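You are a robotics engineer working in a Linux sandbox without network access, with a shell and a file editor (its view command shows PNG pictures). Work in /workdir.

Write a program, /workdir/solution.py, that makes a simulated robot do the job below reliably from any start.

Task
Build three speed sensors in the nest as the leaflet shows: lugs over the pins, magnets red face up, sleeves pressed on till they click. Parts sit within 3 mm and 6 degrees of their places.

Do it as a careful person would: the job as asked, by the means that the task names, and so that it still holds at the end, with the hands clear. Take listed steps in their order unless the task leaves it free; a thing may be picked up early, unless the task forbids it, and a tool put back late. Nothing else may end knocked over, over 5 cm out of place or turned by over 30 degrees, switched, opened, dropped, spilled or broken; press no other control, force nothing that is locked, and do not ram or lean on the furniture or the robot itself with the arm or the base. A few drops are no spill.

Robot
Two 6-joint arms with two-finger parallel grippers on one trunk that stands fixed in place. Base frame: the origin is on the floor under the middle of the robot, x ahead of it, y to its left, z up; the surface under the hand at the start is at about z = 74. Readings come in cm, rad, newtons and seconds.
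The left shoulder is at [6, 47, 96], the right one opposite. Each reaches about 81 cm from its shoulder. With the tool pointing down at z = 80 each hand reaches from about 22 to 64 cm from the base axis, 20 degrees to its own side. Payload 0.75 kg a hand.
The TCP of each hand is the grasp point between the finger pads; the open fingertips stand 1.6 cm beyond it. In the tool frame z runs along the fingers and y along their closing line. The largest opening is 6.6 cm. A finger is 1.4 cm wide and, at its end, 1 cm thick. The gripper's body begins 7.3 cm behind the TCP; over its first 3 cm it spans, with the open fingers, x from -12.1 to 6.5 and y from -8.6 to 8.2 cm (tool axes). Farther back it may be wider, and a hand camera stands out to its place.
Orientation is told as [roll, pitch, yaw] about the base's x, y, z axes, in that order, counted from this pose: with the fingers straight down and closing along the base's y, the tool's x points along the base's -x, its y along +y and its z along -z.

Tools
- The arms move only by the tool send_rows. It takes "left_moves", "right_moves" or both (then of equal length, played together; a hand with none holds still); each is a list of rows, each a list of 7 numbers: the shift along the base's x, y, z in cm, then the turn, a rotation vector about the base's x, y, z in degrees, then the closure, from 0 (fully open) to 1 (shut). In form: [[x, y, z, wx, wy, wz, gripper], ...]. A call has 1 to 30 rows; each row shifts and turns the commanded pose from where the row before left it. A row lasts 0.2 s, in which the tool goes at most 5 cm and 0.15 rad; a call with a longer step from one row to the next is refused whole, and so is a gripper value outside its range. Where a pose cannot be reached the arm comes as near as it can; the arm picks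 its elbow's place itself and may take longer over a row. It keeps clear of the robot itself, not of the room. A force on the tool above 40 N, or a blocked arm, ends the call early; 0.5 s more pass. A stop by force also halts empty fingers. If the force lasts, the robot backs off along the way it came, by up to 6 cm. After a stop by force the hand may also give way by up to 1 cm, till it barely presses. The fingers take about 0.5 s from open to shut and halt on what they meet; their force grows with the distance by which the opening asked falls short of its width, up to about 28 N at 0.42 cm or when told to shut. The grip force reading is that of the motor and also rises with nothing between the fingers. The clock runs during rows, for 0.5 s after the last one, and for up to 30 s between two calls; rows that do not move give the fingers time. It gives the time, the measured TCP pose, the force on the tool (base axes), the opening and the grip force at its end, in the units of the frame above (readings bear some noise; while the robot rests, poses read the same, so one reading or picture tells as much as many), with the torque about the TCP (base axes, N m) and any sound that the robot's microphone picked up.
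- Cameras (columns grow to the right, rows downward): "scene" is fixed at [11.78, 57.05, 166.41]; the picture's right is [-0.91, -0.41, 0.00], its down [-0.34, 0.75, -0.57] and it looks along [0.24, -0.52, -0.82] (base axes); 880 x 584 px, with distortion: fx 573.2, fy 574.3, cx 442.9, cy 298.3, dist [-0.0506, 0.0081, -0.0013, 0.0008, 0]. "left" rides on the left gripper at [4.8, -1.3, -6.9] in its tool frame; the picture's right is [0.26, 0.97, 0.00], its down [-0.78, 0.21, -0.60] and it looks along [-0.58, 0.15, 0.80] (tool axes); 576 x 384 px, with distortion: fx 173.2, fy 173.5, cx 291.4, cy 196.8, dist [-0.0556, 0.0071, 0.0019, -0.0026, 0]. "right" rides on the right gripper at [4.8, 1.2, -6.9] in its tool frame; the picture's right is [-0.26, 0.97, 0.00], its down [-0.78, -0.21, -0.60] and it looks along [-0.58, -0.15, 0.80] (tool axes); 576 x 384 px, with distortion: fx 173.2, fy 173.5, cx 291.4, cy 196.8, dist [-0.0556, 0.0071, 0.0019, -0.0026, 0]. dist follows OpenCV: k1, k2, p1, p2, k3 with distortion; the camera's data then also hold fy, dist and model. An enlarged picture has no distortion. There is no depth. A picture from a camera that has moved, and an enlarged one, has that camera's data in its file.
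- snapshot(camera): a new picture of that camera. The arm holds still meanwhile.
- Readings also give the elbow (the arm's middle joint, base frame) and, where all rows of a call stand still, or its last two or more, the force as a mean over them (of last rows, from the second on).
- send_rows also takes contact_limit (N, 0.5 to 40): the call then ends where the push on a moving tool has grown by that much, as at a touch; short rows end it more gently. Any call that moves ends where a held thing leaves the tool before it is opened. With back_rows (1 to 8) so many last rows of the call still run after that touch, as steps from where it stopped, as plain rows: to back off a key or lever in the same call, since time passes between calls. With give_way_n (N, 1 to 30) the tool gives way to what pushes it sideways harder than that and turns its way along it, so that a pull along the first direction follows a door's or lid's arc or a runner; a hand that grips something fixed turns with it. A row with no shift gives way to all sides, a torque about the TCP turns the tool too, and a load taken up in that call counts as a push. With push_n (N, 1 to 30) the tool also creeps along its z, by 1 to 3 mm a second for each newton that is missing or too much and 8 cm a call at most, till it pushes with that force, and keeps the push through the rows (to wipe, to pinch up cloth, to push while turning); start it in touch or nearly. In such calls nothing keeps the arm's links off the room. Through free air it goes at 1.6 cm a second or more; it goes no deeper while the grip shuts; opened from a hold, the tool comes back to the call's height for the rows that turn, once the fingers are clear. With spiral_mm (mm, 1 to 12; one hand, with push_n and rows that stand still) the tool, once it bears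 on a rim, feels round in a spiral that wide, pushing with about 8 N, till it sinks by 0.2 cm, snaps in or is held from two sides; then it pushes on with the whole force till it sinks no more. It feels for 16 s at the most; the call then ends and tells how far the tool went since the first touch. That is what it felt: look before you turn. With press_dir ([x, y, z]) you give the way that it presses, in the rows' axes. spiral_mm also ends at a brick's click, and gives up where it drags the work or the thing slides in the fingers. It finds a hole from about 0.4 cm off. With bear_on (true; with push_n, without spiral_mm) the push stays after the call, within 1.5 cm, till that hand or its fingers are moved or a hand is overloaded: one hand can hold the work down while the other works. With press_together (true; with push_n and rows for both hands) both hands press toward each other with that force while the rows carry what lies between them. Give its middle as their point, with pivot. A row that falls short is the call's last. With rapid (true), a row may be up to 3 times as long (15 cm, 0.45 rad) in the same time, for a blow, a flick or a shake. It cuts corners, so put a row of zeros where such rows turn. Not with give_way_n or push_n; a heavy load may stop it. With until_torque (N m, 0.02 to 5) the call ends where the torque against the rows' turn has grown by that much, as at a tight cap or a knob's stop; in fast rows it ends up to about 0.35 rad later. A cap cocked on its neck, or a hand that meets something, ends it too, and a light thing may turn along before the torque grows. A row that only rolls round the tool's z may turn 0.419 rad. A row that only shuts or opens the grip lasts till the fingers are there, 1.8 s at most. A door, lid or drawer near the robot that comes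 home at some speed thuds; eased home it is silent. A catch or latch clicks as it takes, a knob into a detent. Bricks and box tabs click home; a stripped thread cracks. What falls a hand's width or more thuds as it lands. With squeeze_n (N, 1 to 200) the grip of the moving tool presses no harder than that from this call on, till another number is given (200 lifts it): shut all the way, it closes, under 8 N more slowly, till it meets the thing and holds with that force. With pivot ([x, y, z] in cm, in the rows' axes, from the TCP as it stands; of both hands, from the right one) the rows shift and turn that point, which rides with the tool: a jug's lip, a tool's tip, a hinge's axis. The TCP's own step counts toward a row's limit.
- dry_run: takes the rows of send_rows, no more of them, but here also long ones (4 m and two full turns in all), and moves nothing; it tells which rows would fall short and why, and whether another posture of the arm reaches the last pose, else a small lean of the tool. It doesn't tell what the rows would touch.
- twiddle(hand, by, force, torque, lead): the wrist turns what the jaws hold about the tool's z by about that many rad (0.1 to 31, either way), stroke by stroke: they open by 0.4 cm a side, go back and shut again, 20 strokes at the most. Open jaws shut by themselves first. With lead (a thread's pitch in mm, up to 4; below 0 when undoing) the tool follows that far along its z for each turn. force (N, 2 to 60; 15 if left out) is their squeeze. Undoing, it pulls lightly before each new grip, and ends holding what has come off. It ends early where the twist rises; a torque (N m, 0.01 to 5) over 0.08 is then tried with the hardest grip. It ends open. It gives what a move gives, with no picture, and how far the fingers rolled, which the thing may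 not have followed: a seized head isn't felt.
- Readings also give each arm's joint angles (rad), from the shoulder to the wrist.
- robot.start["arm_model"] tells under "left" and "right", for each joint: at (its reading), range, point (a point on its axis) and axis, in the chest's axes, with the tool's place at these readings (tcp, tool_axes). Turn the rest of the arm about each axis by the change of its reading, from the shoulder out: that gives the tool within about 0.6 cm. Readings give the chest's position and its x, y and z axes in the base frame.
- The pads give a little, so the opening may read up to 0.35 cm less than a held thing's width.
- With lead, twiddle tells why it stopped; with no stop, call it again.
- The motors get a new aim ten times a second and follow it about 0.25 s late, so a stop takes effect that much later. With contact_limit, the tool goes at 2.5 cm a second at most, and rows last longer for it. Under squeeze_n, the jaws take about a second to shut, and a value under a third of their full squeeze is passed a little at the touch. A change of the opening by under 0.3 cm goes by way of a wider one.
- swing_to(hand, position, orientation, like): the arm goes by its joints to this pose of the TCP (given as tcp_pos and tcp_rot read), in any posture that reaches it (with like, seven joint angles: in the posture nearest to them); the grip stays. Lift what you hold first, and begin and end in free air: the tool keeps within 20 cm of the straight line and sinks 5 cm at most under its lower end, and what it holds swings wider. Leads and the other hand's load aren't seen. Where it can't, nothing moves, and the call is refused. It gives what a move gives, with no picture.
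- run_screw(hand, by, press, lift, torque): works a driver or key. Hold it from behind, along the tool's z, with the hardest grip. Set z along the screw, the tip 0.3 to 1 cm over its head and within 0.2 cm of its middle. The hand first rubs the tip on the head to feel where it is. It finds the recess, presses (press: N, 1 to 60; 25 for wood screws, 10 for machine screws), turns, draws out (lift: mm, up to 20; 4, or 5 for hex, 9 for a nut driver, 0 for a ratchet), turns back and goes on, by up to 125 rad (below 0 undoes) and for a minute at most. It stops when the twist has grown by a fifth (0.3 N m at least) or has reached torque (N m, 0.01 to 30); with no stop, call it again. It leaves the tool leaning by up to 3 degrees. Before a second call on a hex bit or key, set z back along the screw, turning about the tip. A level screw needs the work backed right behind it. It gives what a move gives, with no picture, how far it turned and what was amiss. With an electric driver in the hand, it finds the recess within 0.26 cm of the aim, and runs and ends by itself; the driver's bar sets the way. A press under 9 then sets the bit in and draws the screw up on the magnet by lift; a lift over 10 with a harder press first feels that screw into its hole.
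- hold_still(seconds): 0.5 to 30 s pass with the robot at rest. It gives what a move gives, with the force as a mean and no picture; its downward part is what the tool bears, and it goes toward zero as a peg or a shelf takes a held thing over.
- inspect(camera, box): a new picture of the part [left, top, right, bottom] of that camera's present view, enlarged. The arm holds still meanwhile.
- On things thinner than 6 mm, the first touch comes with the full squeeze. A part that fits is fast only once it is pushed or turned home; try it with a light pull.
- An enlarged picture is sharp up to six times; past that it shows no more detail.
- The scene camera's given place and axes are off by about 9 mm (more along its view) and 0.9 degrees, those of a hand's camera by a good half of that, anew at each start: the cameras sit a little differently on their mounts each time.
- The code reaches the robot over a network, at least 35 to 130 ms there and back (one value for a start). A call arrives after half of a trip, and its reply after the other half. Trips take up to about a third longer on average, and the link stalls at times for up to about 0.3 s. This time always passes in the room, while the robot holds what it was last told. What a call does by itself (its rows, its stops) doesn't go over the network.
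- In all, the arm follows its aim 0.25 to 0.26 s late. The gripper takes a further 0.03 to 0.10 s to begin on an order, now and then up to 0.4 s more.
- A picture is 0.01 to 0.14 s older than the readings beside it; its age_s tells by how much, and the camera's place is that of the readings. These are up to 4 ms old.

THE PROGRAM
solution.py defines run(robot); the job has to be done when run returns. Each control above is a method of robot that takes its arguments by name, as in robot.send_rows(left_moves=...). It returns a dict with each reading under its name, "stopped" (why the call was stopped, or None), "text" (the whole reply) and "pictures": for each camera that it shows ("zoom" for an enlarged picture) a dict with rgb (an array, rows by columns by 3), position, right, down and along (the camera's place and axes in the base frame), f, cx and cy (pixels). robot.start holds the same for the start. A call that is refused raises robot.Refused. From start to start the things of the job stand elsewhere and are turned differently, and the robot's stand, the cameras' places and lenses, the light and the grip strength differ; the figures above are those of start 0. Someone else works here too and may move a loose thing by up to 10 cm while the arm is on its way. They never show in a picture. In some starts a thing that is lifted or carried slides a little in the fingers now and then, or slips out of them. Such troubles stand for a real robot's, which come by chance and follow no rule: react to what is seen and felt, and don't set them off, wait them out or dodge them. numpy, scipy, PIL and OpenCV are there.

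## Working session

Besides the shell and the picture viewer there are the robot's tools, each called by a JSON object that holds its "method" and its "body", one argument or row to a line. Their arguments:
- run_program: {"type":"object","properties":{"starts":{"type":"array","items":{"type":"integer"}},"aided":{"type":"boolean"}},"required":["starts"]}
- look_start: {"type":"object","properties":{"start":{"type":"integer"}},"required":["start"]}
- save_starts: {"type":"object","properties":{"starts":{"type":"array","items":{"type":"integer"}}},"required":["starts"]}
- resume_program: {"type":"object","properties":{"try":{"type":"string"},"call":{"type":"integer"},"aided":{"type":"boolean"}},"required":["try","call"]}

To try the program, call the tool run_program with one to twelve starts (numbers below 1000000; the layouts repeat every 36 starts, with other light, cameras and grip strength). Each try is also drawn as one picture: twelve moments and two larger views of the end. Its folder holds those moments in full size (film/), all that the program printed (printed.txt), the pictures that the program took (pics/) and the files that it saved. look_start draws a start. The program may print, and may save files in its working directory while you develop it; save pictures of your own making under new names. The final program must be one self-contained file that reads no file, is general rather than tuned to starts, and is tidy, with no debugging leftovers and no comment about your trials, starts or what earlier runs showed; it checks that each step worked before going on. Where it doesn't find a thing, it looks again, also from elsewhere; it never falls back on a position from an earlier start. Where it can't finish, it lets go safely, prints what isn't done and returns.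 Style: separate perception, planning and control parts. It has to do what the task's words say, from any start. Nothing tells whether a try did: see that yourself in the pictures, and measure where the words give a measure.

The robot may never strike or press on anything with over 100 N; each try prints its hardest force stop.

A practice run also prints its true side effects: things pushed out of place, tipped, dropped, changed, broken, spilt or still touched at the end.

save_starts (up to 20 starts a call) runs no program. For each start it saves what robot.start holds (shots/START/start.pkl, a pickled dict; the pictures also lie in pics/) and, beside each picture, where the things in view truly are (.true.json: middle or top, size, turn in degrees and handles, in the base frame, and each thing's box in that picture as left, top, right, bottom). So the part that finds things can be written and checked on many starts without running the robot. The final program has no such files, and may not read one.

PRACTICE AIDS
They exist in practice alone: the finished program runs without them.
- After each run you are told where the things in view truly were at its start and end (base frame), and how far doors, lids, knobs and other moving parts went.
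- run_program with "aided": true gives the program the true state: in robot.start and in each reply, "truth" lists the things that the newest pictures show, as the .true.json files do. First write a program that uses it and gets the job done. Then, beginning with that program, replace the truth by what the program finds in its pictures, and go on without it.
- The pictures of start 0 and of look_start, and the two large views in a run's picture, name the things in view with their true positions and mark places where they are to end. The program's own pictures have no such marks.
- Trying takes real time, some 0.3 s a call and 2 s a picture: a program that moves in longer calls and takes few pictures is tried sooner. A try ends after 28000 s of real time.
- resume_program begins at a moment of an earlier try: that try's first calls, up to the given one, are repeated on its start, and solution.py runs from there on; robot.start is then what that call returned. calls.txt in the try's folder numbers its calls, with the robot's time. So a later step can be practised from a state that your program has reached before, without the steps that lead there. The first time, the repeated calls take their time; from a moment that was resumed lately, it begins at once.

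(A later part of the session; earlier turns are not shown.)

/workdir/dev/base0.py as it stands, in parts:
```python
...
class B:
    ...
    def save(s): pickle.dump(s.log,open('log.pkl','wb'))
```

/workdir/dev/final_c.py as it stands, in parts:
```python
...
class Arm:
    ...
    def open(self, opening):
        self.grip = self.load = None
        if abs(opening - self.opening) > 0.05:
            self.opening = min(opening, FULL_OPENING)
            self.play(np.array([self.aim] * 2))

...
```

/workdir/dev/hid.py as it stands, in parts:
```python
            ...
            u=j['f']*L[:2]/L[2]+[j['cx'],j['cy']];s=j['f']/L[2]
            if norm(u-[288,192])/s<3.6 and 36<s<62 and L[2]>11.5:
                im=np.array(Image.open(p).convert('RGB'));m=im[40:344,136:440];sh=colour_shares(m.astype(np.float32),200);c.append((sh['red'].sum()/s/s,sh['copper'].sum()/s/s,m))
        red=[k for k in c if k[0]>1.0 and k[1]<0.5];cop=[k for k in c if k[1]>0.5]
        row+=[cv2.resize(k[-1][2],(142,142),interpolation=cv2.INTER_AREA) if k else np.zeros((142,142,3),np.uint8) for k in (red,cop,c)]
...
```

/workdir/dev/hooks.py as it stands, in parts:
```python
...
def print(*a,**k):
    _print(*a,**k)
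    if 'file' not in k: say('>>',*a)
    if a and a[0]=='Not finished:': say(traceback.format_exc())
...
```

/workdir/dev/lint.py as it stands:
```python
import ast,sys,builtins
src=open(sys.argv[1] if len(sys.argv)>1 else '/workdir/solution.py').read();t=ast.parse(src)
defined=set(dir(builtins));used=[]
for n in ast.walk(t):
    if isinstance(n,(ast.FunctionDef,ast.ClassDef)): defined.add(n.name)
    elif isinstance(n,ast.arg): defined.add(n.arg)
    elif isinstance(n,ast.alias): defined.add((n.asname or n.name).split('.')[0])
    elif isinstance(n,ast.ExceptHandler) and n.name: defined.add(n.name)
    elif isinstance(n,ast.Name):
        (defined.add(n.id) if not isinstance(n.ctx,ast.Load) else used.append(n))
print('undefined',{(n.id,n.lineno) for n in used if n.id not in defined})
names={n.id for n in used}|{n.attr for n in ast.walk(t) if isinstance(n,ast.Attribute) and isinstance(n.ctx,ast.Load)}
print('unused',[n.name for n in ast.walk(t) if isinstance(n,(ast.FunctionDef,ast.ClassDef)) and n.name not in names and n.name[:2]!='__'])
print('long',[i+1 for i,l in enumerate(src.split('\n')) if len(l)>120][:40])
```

View /tmp/m.png

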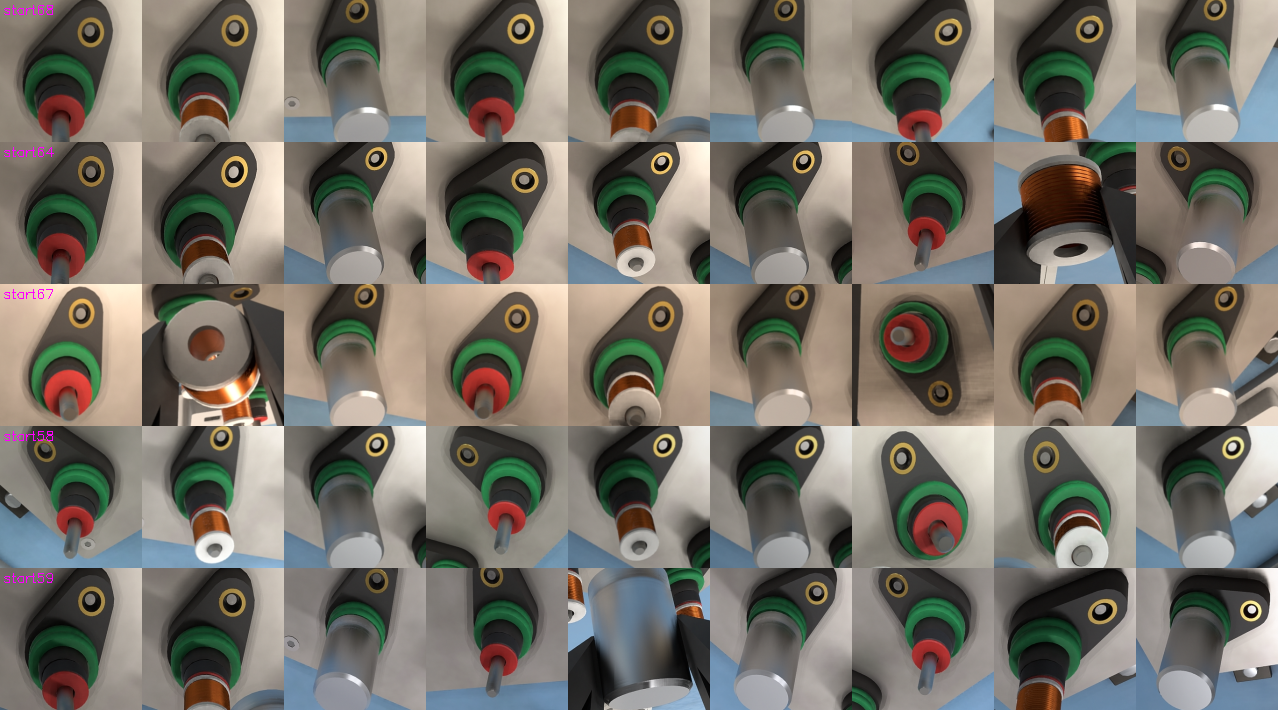

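```bash
cd /workdir; export OMP_NUM_THREADS=1; sed -i 's/if norm(u-\[288,192\])\/s<3.6 and 36<s<62 and L\[2\]>11.5:/if norm(u-[288,192])\/s<3.6 and 36<s<62 and L[2]>11.5 and norm(L)>14.2:/' dev/hid.py; python3 dev/hid.py 047_start64:46.3:7.0 047_start67:46.3:-12.9 047_start59:46.3:7.0; cp /tmp/m.png /tmp/m1.png
```

```text
(no output)
```

View /tmp/m1.png

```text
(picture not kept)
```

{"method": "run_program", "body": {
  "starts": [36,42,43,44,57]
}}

```text
start 36: the program ran to its end; ended at 1269 s after 835 calls; force stops 0; side effects: none; picture: runs/048_start36/film.png
truly, at the start (base frame, cm): sensor head middle [56.1, 39.6, 77.2], turned 117.0 degrees; seal ring middle [57.5, -6.5, 74.4], turned -167.0 degrees; ring magnet middle [47.3, 41.6, 74.4], turned -155.0 degrees; copper coil middle [27.1, -39.4, 74.8], turned 85.0 degrees; sensor head middle [55.7, 15.2, 77.2], turned 30.0 degrees; seal ring middle [30.2, -13.0, 74.4], turned -173.0 degrees; ring magnet middle [48.5, -5.2, 74.4], turned 179.0 degrees; copper coil middle [52.8, 7.5, 74.8], turned -8.0 degrees; sensor head middle [27.9, 39.0, 77.2], turned 88.0 degrees; seal ring middle [29.7, -1.5, 74.4], turned 157.0 degrees; ring magnet middle [32.6, 27.5, 75.2], turned 139.0 degrees; copper coil middle [55.1, -1.3, 74.8], turned -89.0 degrees; sensor sleeve middle [26.8, -22.1, 75.8], turned 98.0 degrees; sensor sleeve middle [37.8, -12.9, 75.8], turned -88.0 degrees; sensor sleeve middle [50.0, -9.7, 75.8], turned -36.0 degrees; coil kit board middle [39.5, -25.5, 74.6], turned -90.0 degrees
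truly, at the end (base frame, cm): sensor head middle [40.4, 2.0, 78.1], turned -90.0 degrees; seal ring middle [41.3, 2.0, 77.7], turned -167.0 degrees; ring magnet middle [41.3, 1.9, 79.1], turned 176.0 degrees; copper coil middle [41.3, -5.5, 80.3], turned 38.0 degrees; sensor head middle [40.5, 9.5, 78.2], turned -91.0 degrees; seal ring middle [41.3, -5.5, 77.7], turned 173.0 degrees; ring magnet middle [41.3, -5.5, 79.1], turned 134.0 degrees; copper coil middle [41.3, 9.5, 80.3], turned -11.0 degrees; sensor head middle [40.5, -5.5, 78.1], turned -90.0 degrees; seal ring middle [41.3, 9.4, 77.7], turned 171.0 degrees; ring magnet middle [41.3, 9.5, 79.1], turned 122.0 degrees; copper coil middle [41.2, 2.0, 80.3], turned -53.0 degrees; sensor sleeve middle [41.3, -5.5, 79.9], turned 114.0 degrees; sensor sleeve middle [41.3, 2.0, 79.9], turned -73.0 degrees; sensor sleeve middle [41.3, 9.5, 79.9], turned -66.0 degrees; head kit board middle [39.5, 29.5, 75.2], turned -90.0 degrees
Sensor 1 is built.
Sensor 2 is built.
Sensor 3 is built.

start 42: the program ran to its end; ended at 1210 s after 789 calls; force stops 0; side effects: none; picture: runs/048_start42/film.png
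truly, at the start (base frame, cm): sensor head middle [49.0, 34.8, 78.0], turned -112.0 degrees; seal ring middle [32.6, -25.0, 74.4], turned -137.0 degrees; ring magnet middle [32.2, 15.1, 74.4], turned 90.0 degrees; copper coil middle [34.7, -7.0, 74.8], turned -19.0 degrees; sensor head middle [32.8, 4.7, 77.2], turned 119.0 degrees; seal ring middle [63.6, -8.2, 74.4], turned -161.0 degrees; ring magnet middle [44.7, 42.8, 74.4], turned -76.0 degrees; copper coil middle [33.3, -12.3, 74.8], turned 31.0 degrees; sensor head middle [33.9, 30.8, 77.2], turned -66.0 degrees; seal ring middle [56.2, -31.1, 74.4], turned -74.0 degrees; ring magnet middle [34.0, 37.6, 74.4], turned -44.0 degrees; copper coil middle [37.8, -13.4, 74.8], turned 70.0 degrees; sensor sleeve middle [67.7, -32.9, 75.8], turned 27.0 degrees; sensor sleeve middle [56.6, -7.3, 75.8], turned -132.0 degrees; sensor sleeve middle [41.5, -39.6, 75.8], turned -123.0 degrees; coil kit board middle [44.5, -25.5, 74.6], turned -90.0 degrees
truly, at the end (base frame, cm): sensor head middle [45.5, -5.5, 78.2], turned -90.0 degrees; seal ring middle [46.3, 2.0, 77.7], turned -48.0 degrees; ring magnet middle [46.3, 2.0, 79.1], turned 44.0 degrees; copper coil middle [46.3, 9.6, 80.3], turned -11.0 degrees; sensor head middle [45.5, 2.0, 78.1], turned -91.0 degrees; seal ring middle [46.3, 9.6, 77.7], turned 168.0 degrees; copper coil middle [46.3, -5.6, 80.3], turned 30.0 degrees; sensor head middle [45.4, 9.5, 78.2], turned -90.0 degrees; seal ring middle [46.3, -5.5, 77.7], turned -43.0 degrees; ring magnet middle [46.3, -5.6, 79.1], turned 136.0 degrees; copper coil middle [46.3, 2.0, 80.3], turned 113.0 degrees; sensor sleeve middle [46.3, 2.0, 79.9], turned 56.0 degrees; sensor sleeve middle [46.3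, 9.5, 79.9], turned -146.0 degrees; sensor sleeve middle [46.3, -5.5, 79.9], turned -123.0 degrees; coil kit board middle [44.5, -25.5, 74.6], turned -90.0 degrees; head kit board middle [49.7, 27.7, 75.2], turned -93.0 degrees
Sensor 1 is built.
Sensor 2 is built.
Sensor 3 is built.

start 43: the program ran to its end; ended at 1337 s after 833 calls; force stops 0; side effects: none; picture: runs/048_start43/film.png
truly, at the start (base frame, cm): sensor head middle [51.8, 36.4, 77.2], turned 45.0 degrees; seal ring middle [32.1, 3.0, 74.4], turned -42.0 degrees; ring magnet middle [55.2, 12.2, 74.4], turned -15.0 degrees; copper coil middle [53.9, 6.3, 74.8], turned 97.0 degrees; sensor head middle [42.8, 26.3, 78.0], turned 60.0 degrees; seal ring middle [36.5, -3.1, 74.4], turned -29.0 degrees; ring magnet middle [56.4, 2.4, 74.4], turned -35.0 degrees; copper coil middle [34.0, -15.6, 74.8], turned 88.0 degrees; sensor head middle [33.4, 26.6, 77.2], turned -32.0 degrees; seal ring middle [35.3, -30.7, 75.1], turned 145.0 degrees; ring magnet middle [36.4, 38.1, 74.4], turned 90.0 degrees; copper coil middle [30.0, -37.5, 74.8], turned 25.0 degrees; sensor sleeve middle [60.2, -25.0, 75.8], turned 9.0 degrees; sensor sleeve middle [34.5, -9.6, 75.8], turned -127.0 degrees; sensor sleeve middle [50.2, -43.5, 75.8], turned 73.0 degrees; head kit board middle [44.5, 24.5, 75.2], turned -90.0 degrees
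truly, at the end (base frame, cm): sensor head middle [45.5, -3.0, 78.1], turned -89.0 degrees; seal ring middle [46.3, -3.0, 77.7], turned -56.0 degrees; ring magnet middle [46.3, -3.0, 79.1], turned 2.0 degrees; copper coil middle [46.3, 4.5, 80.3], turned 97.0 degrees; sensor head middle [45.4, -10.5, 78.2], turned -90.0 degrees; seal ring middle [46.2, -10.6, 77.7], turned -14.0 degrees; copper coil middle [46.3, -10.5, 80.3], turned 89.0 degrees; sensor head middle [45.5, 4.5, 78.1], turned -90.0 degrees; seal ring middle [46.3, 4.5, 77.7], turned 15.0 degrees; ring magnet middle [46.3, -10.6, 79.1], turned -157.0 degrees; sensor sleeve middle [46.3, -3.0, 79.9], turned 40.0 degrees; sensor sleeve middle [46.3, 4.5, 79.9], turned -112.0 degrees; sensor sleeve middle [46.3, -10.5, 79.9], turned 118.0 degrees; coil kit board middle [44.5, -30.5, 74.6], turned -90.0 degrees; head kit board middle [44.5, 24.5, 75.2], turned -90.0 degrees
Sensor 1 is built.
Sensor 2 is built.
Sensor 3 is built.

start 44: the program ran to its end; ended at 1323 s after 815 calls; force stops 0; side effects: none; picture: runs/048_start44/film.png
truly, at the start (base frame, cm): sensor head middle [52.3, 3.1, 77.2], turned 89.0 degrees; seal ring middle [32.1, -32.9, 74.4], turned -87.0 degrees; ring magnet middle [32.4, 5.6, 74.4], turned -6.0 degrees; copper coil middle [31.9, -21.8, 74.8], turned -179.0 degrees; sensor head middle [59.4, 26.7, 77.2], turned -126.0 degrees; seal ring middle [35.3, -15.1, 74.4], turned -127.0 degrees; ring magnet middle [32.5, -6.0, 74.4], turned -179.0 degrees; copper coil middle [54.6, -17.2, 74.8], turned -160.0 degrees; sensor head middle [34.8, -2.5, 76.2], turned 88.0 degrees; seal ring middle [52.8, -26.3, 74.4], turned 66.0 degrees; ring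 magnet middle [43.1, 21.2, 75.2], turned -110.0 degrees; copper coil middle [35.1, -27.4, 74.8], turned -28.0 degrees; sensor sleeve middle [41.6, -29.1, 75.8], turned -137.0 degrees; sensor sleeve middle [32.9, -53.0, 75.8], turned 121.0 degrees; sensor sleeve middle [65.1, -48.0, 75.8], turned 24.0 degrees; head kit board middle [44.5, 14.5, 75.2], turned -90.0 degrees
truly, at the end (base frame, cm): sensor head middle [45.5, -20.5, 78.1], turned -90.0 degrees; seal ring middle [46.3, -13.0, 77.7], turned -72.0 degrees; ring magnet middle [46.3, -20.5, 79.1], turned -37.0 degrees; copper coil middle [46.3, -5.5, 80.3], turned -134.0 degrees; sensor head middle [45.4, -5.5, 78.2], turned -90.0 degrees; seal ring middle [46.3, -5.5, 77.7], turned -127.0 degrees; ring magnet middle [46.2, -13.1, 79.1], turned 155.0 degrees; sensor head middle [45.4, -13.0, 78.1], turned -90.0 degrees; seal ring middle [46.3, -20.4, 77.7], turned -43.0 degrees; ring magnet middle [46.2, -5.5, 79.1], turned 161.0 degrees; copper coil middle [46.2, -13.0, 80.3], turned -23.0 degrees; sensor sleeve middle [46.3, -5.5, 79.9], turned -123.0 degrees; sensor sleeve middle [46.3, -13.0, 79.9], turned -179.0 degrees; sensor sleeve middle [46.3, -20.5, 79.9], turned -171.0 degrees; coil kit board middle [44.5, -40.5, 74.6], turned -90.0 degrees; feed bar middle [38.5, 79.0, 74.6], turned -90.0 degrees
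Sensor 1 is built.
Sensor 2 is built.
Sensor 3 is built.

start 57: the program ran to its end; ended at 1288 s after 815 calls; force stops 0; side effects: none; picture: runs/048_start57/film.png
truly, at the start (base frame, cm): sensor head middle [30.0, 11.1, 77.2], turned -165.0 degrees; seal ring middle [29.9, -10.4, 74.4], turned -39.0 degrees; ring magnet middle [52.2, 8.8, 74.4], turned -39.0 degrees; copper coil middle [50.1, 3.2, 74.8], turned -101.0 degrees; sensor head middle [40.0, 17.6, 77.2], turned -17.0 degrees; seal ring middle [29.6, -4.1, 74.4], turned -17.0 degrees; ring magnet middle [27.4, 27.4, 74.4], turned -160.0 degrees; copper coil middle [51.1, -12.0, 74.8], turned -3.0 degrees; sensor head middle [34.8, 46.9, 77.2], turned 128.0 degrees; seal ring middle [41.5, -38.6, 74.4], turned 114.0 degrees; copper coil middle [27.6, 4.8, 74.8], turned -14.0 degrees; sensor sleeve middle [34.8, -43.1, 75.8], turned -160.0 degrees; sensor sleeve middle [49.2, 8.8, 75.2], turned -97.0 degrees; sensor sleeve middle [55.6, -28.6, 75.8], turned 72.0 degrees; head kit board middle [39.5, 29.5, 75.2], turned -90.0 degrees; coil kit board middle [39.5, -25.5, 74.6], turned -90.0 degrees
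truly, at the end (base frame, cm): sensor head middle [40.4, 9.5, 78.1], turned -90.0 degrees; seal ring middle [41.3, 1.9, 77.7], turned -84.0 degrees; ring magnet middle [41.4, 1.9, 79.1], turned -98.0 degrees; sensor head middle [40.5, 2.0, 78.1], turned -90.0 degrees; seal ring middle [41.3, 9.6, 77.7], turned -1.0 degrees; ring magnet middle [41.2, 9.6, 79.1], turned -175.0 degrees; copper coil middle [41.3, -5.5, 80.3], turned -5.0 degrees; sensor head middle [40.5, -5.5, 78.2], turned -90.0 degrees; seal ring middle [41.3, -5.5, 77.7], turned 145.0 degrees; sensor sleeve middle [41.3, -5.5, 79.9], turned -130.0 degrees; sensor sleeve middle [41.3, 9.5, 79.9], turned -179.0 degrees; sensor sleeve middle [41.3, 2.0, 79.9], turned 117.0 degrees; head kit board middle [39.5, 29.5, 75.2], turned -90.0 degrees; coil kit board middle [39.5, -25.5, 74.6], turned -90.0 degrees
Setback: the place for setting down the sleeve is not free
Sensor 1 is built.
Sensor 2 is built.
Sensor 3 is built.
```

```bash
cd /workdir; export OMP_NUM_THREADS=1; md5sum solution.py dev/final_c.py runs/047_start68/solution.py runs/048_start57/solution.py; python3 - <<'E'
s=open('/workdir/dev/hid.py').read()
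# keep only views aimed at the station itself: the in-hand ones have the coil or sleeve filling the picture
s=s.replace("cop=[k for k in c if k[1]>0.5]","cop=[k for k in c if 0.5<k[1]<2.6 and k[3]>1.0]").replace("sh['copper'].sum()/s/s,m))","sh['copper'].sum()/s/s,m,sh['green'][60:240,60:240].sum()/s/s))")
open('/workdir/dev/hid.py','w').write(s)
E
python3 dev/hid.py 047_start67:46.3:-12.9 048_start36:41.3:2.0 048_start42:46.3:2.0 048_start43:46.3:-3.0 048_start44:46.3:-13.0 048_start57:41.3:2.0
```

```text
3d5afc3a86fee8290599940e151661f7  solution.py
3d5afc3a86fee8290599940e151661f7  dev/final_c.py
3d5afc3a86fee8290599940e151661f7  runs/047_start68/solution.py
3d5afc3a86fee8290599940e151661f7  runs/048_start57/solution.py
```

View /tmp/m.png

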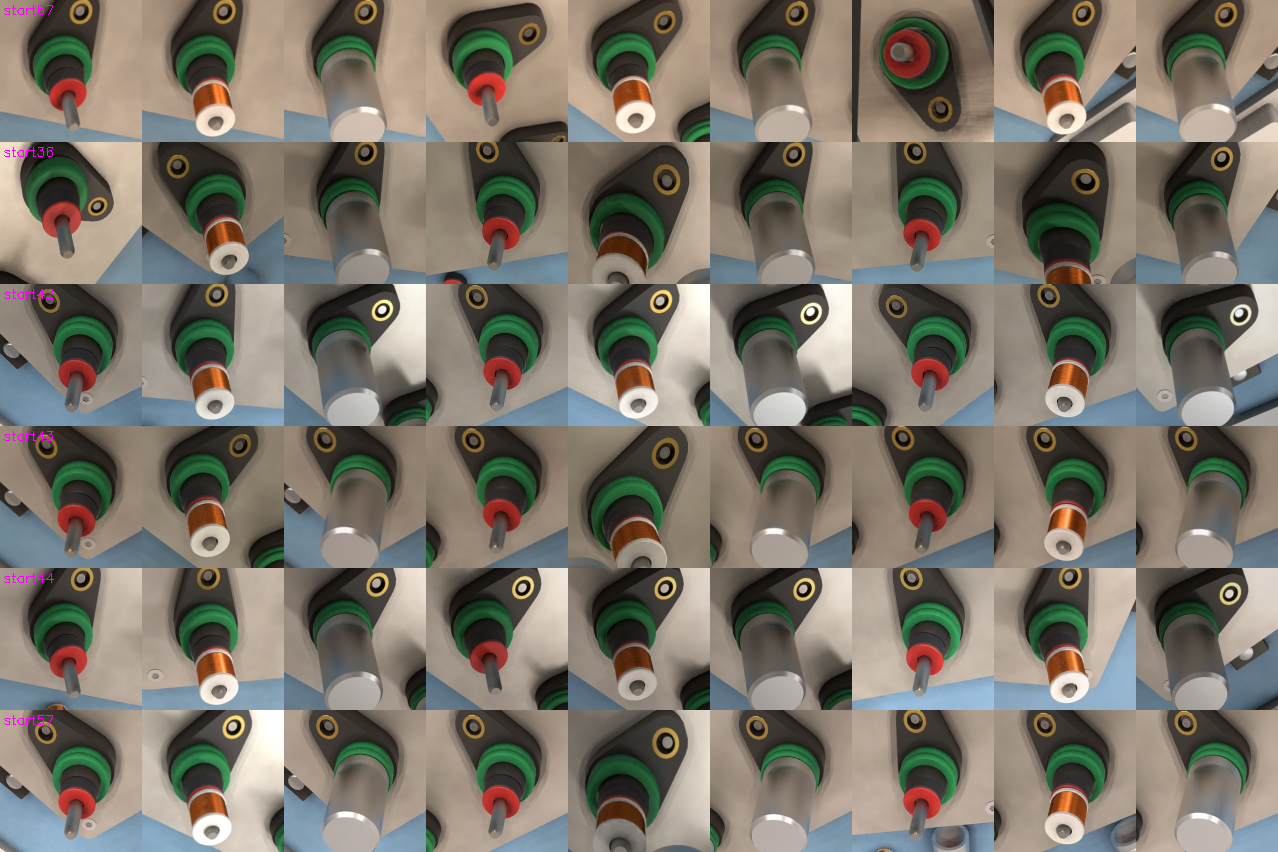

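```bash
cd /workdir; python3 dev/lint.py; grep -nE "pickle|[^._a-z]open\(|np\.load|imread|truth|RESUME|Dev\b|/workdir|start [0-9]|trial" solution.py; python3 - <<'E'
from PIL import Image
import glob
runs=sorted(glob.glob('/workdir/runs/04[78]_start*'))
W=Image.new('RGB',(4*400,3*260))
for k,r in enumerate(runs):
    W.paste(Image.open(r+'/film.png').crop((18,600,622,1000)).resize((400,260)),(k%4*400,k//4*260))
W.save('/tmp/m.png');print([r[-7:] for r in runs])
E
cat runs/04[78]_start*/printed.txt | sort | uniq -c
```

```text
undefined set()
unused []
long []
1685:    def open(self, opening):
['start58', 'start59', 'start64', 'start67', 'start68', 'start36', 'start42', 'start43', 'start44', 'start57']
     10 Sensor 1 is built.
     10 Sensor 2 is built.
     10 Sensor 3 is built.
      1 Setback: a magnet is not where it was seen
      1 Setback: the fingers do not get to the magnet
      1 Setback: the place for setting down the head is not free
      1 Setback: the place for setting down the ring is not free
      1 Setback: the place for setting down the sleeve is not free
      3 Setback: there was no grip on a head
      1 Setback: there was no grip on a ring
```

View /tmp/m.png

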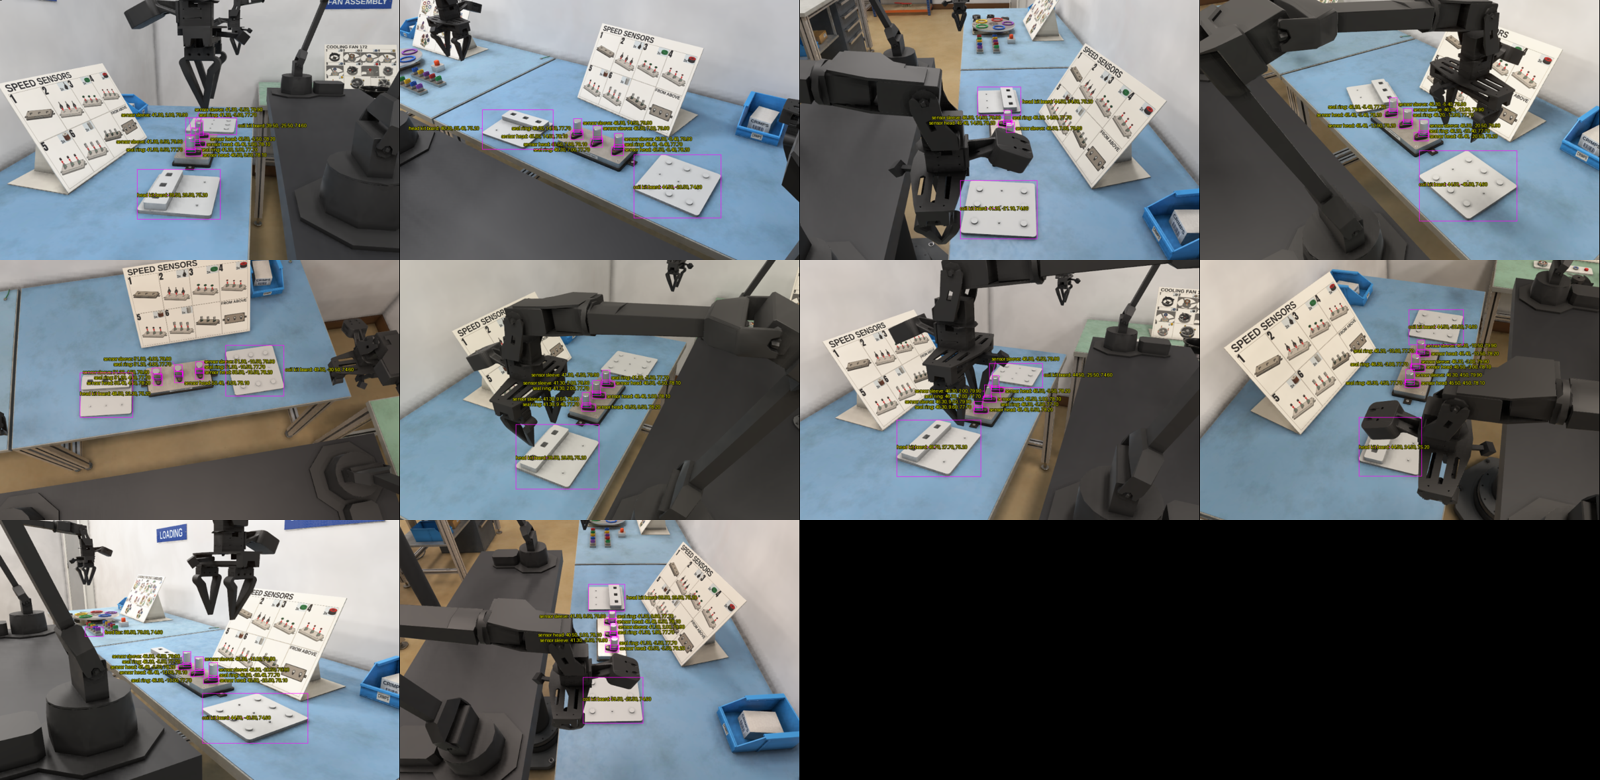

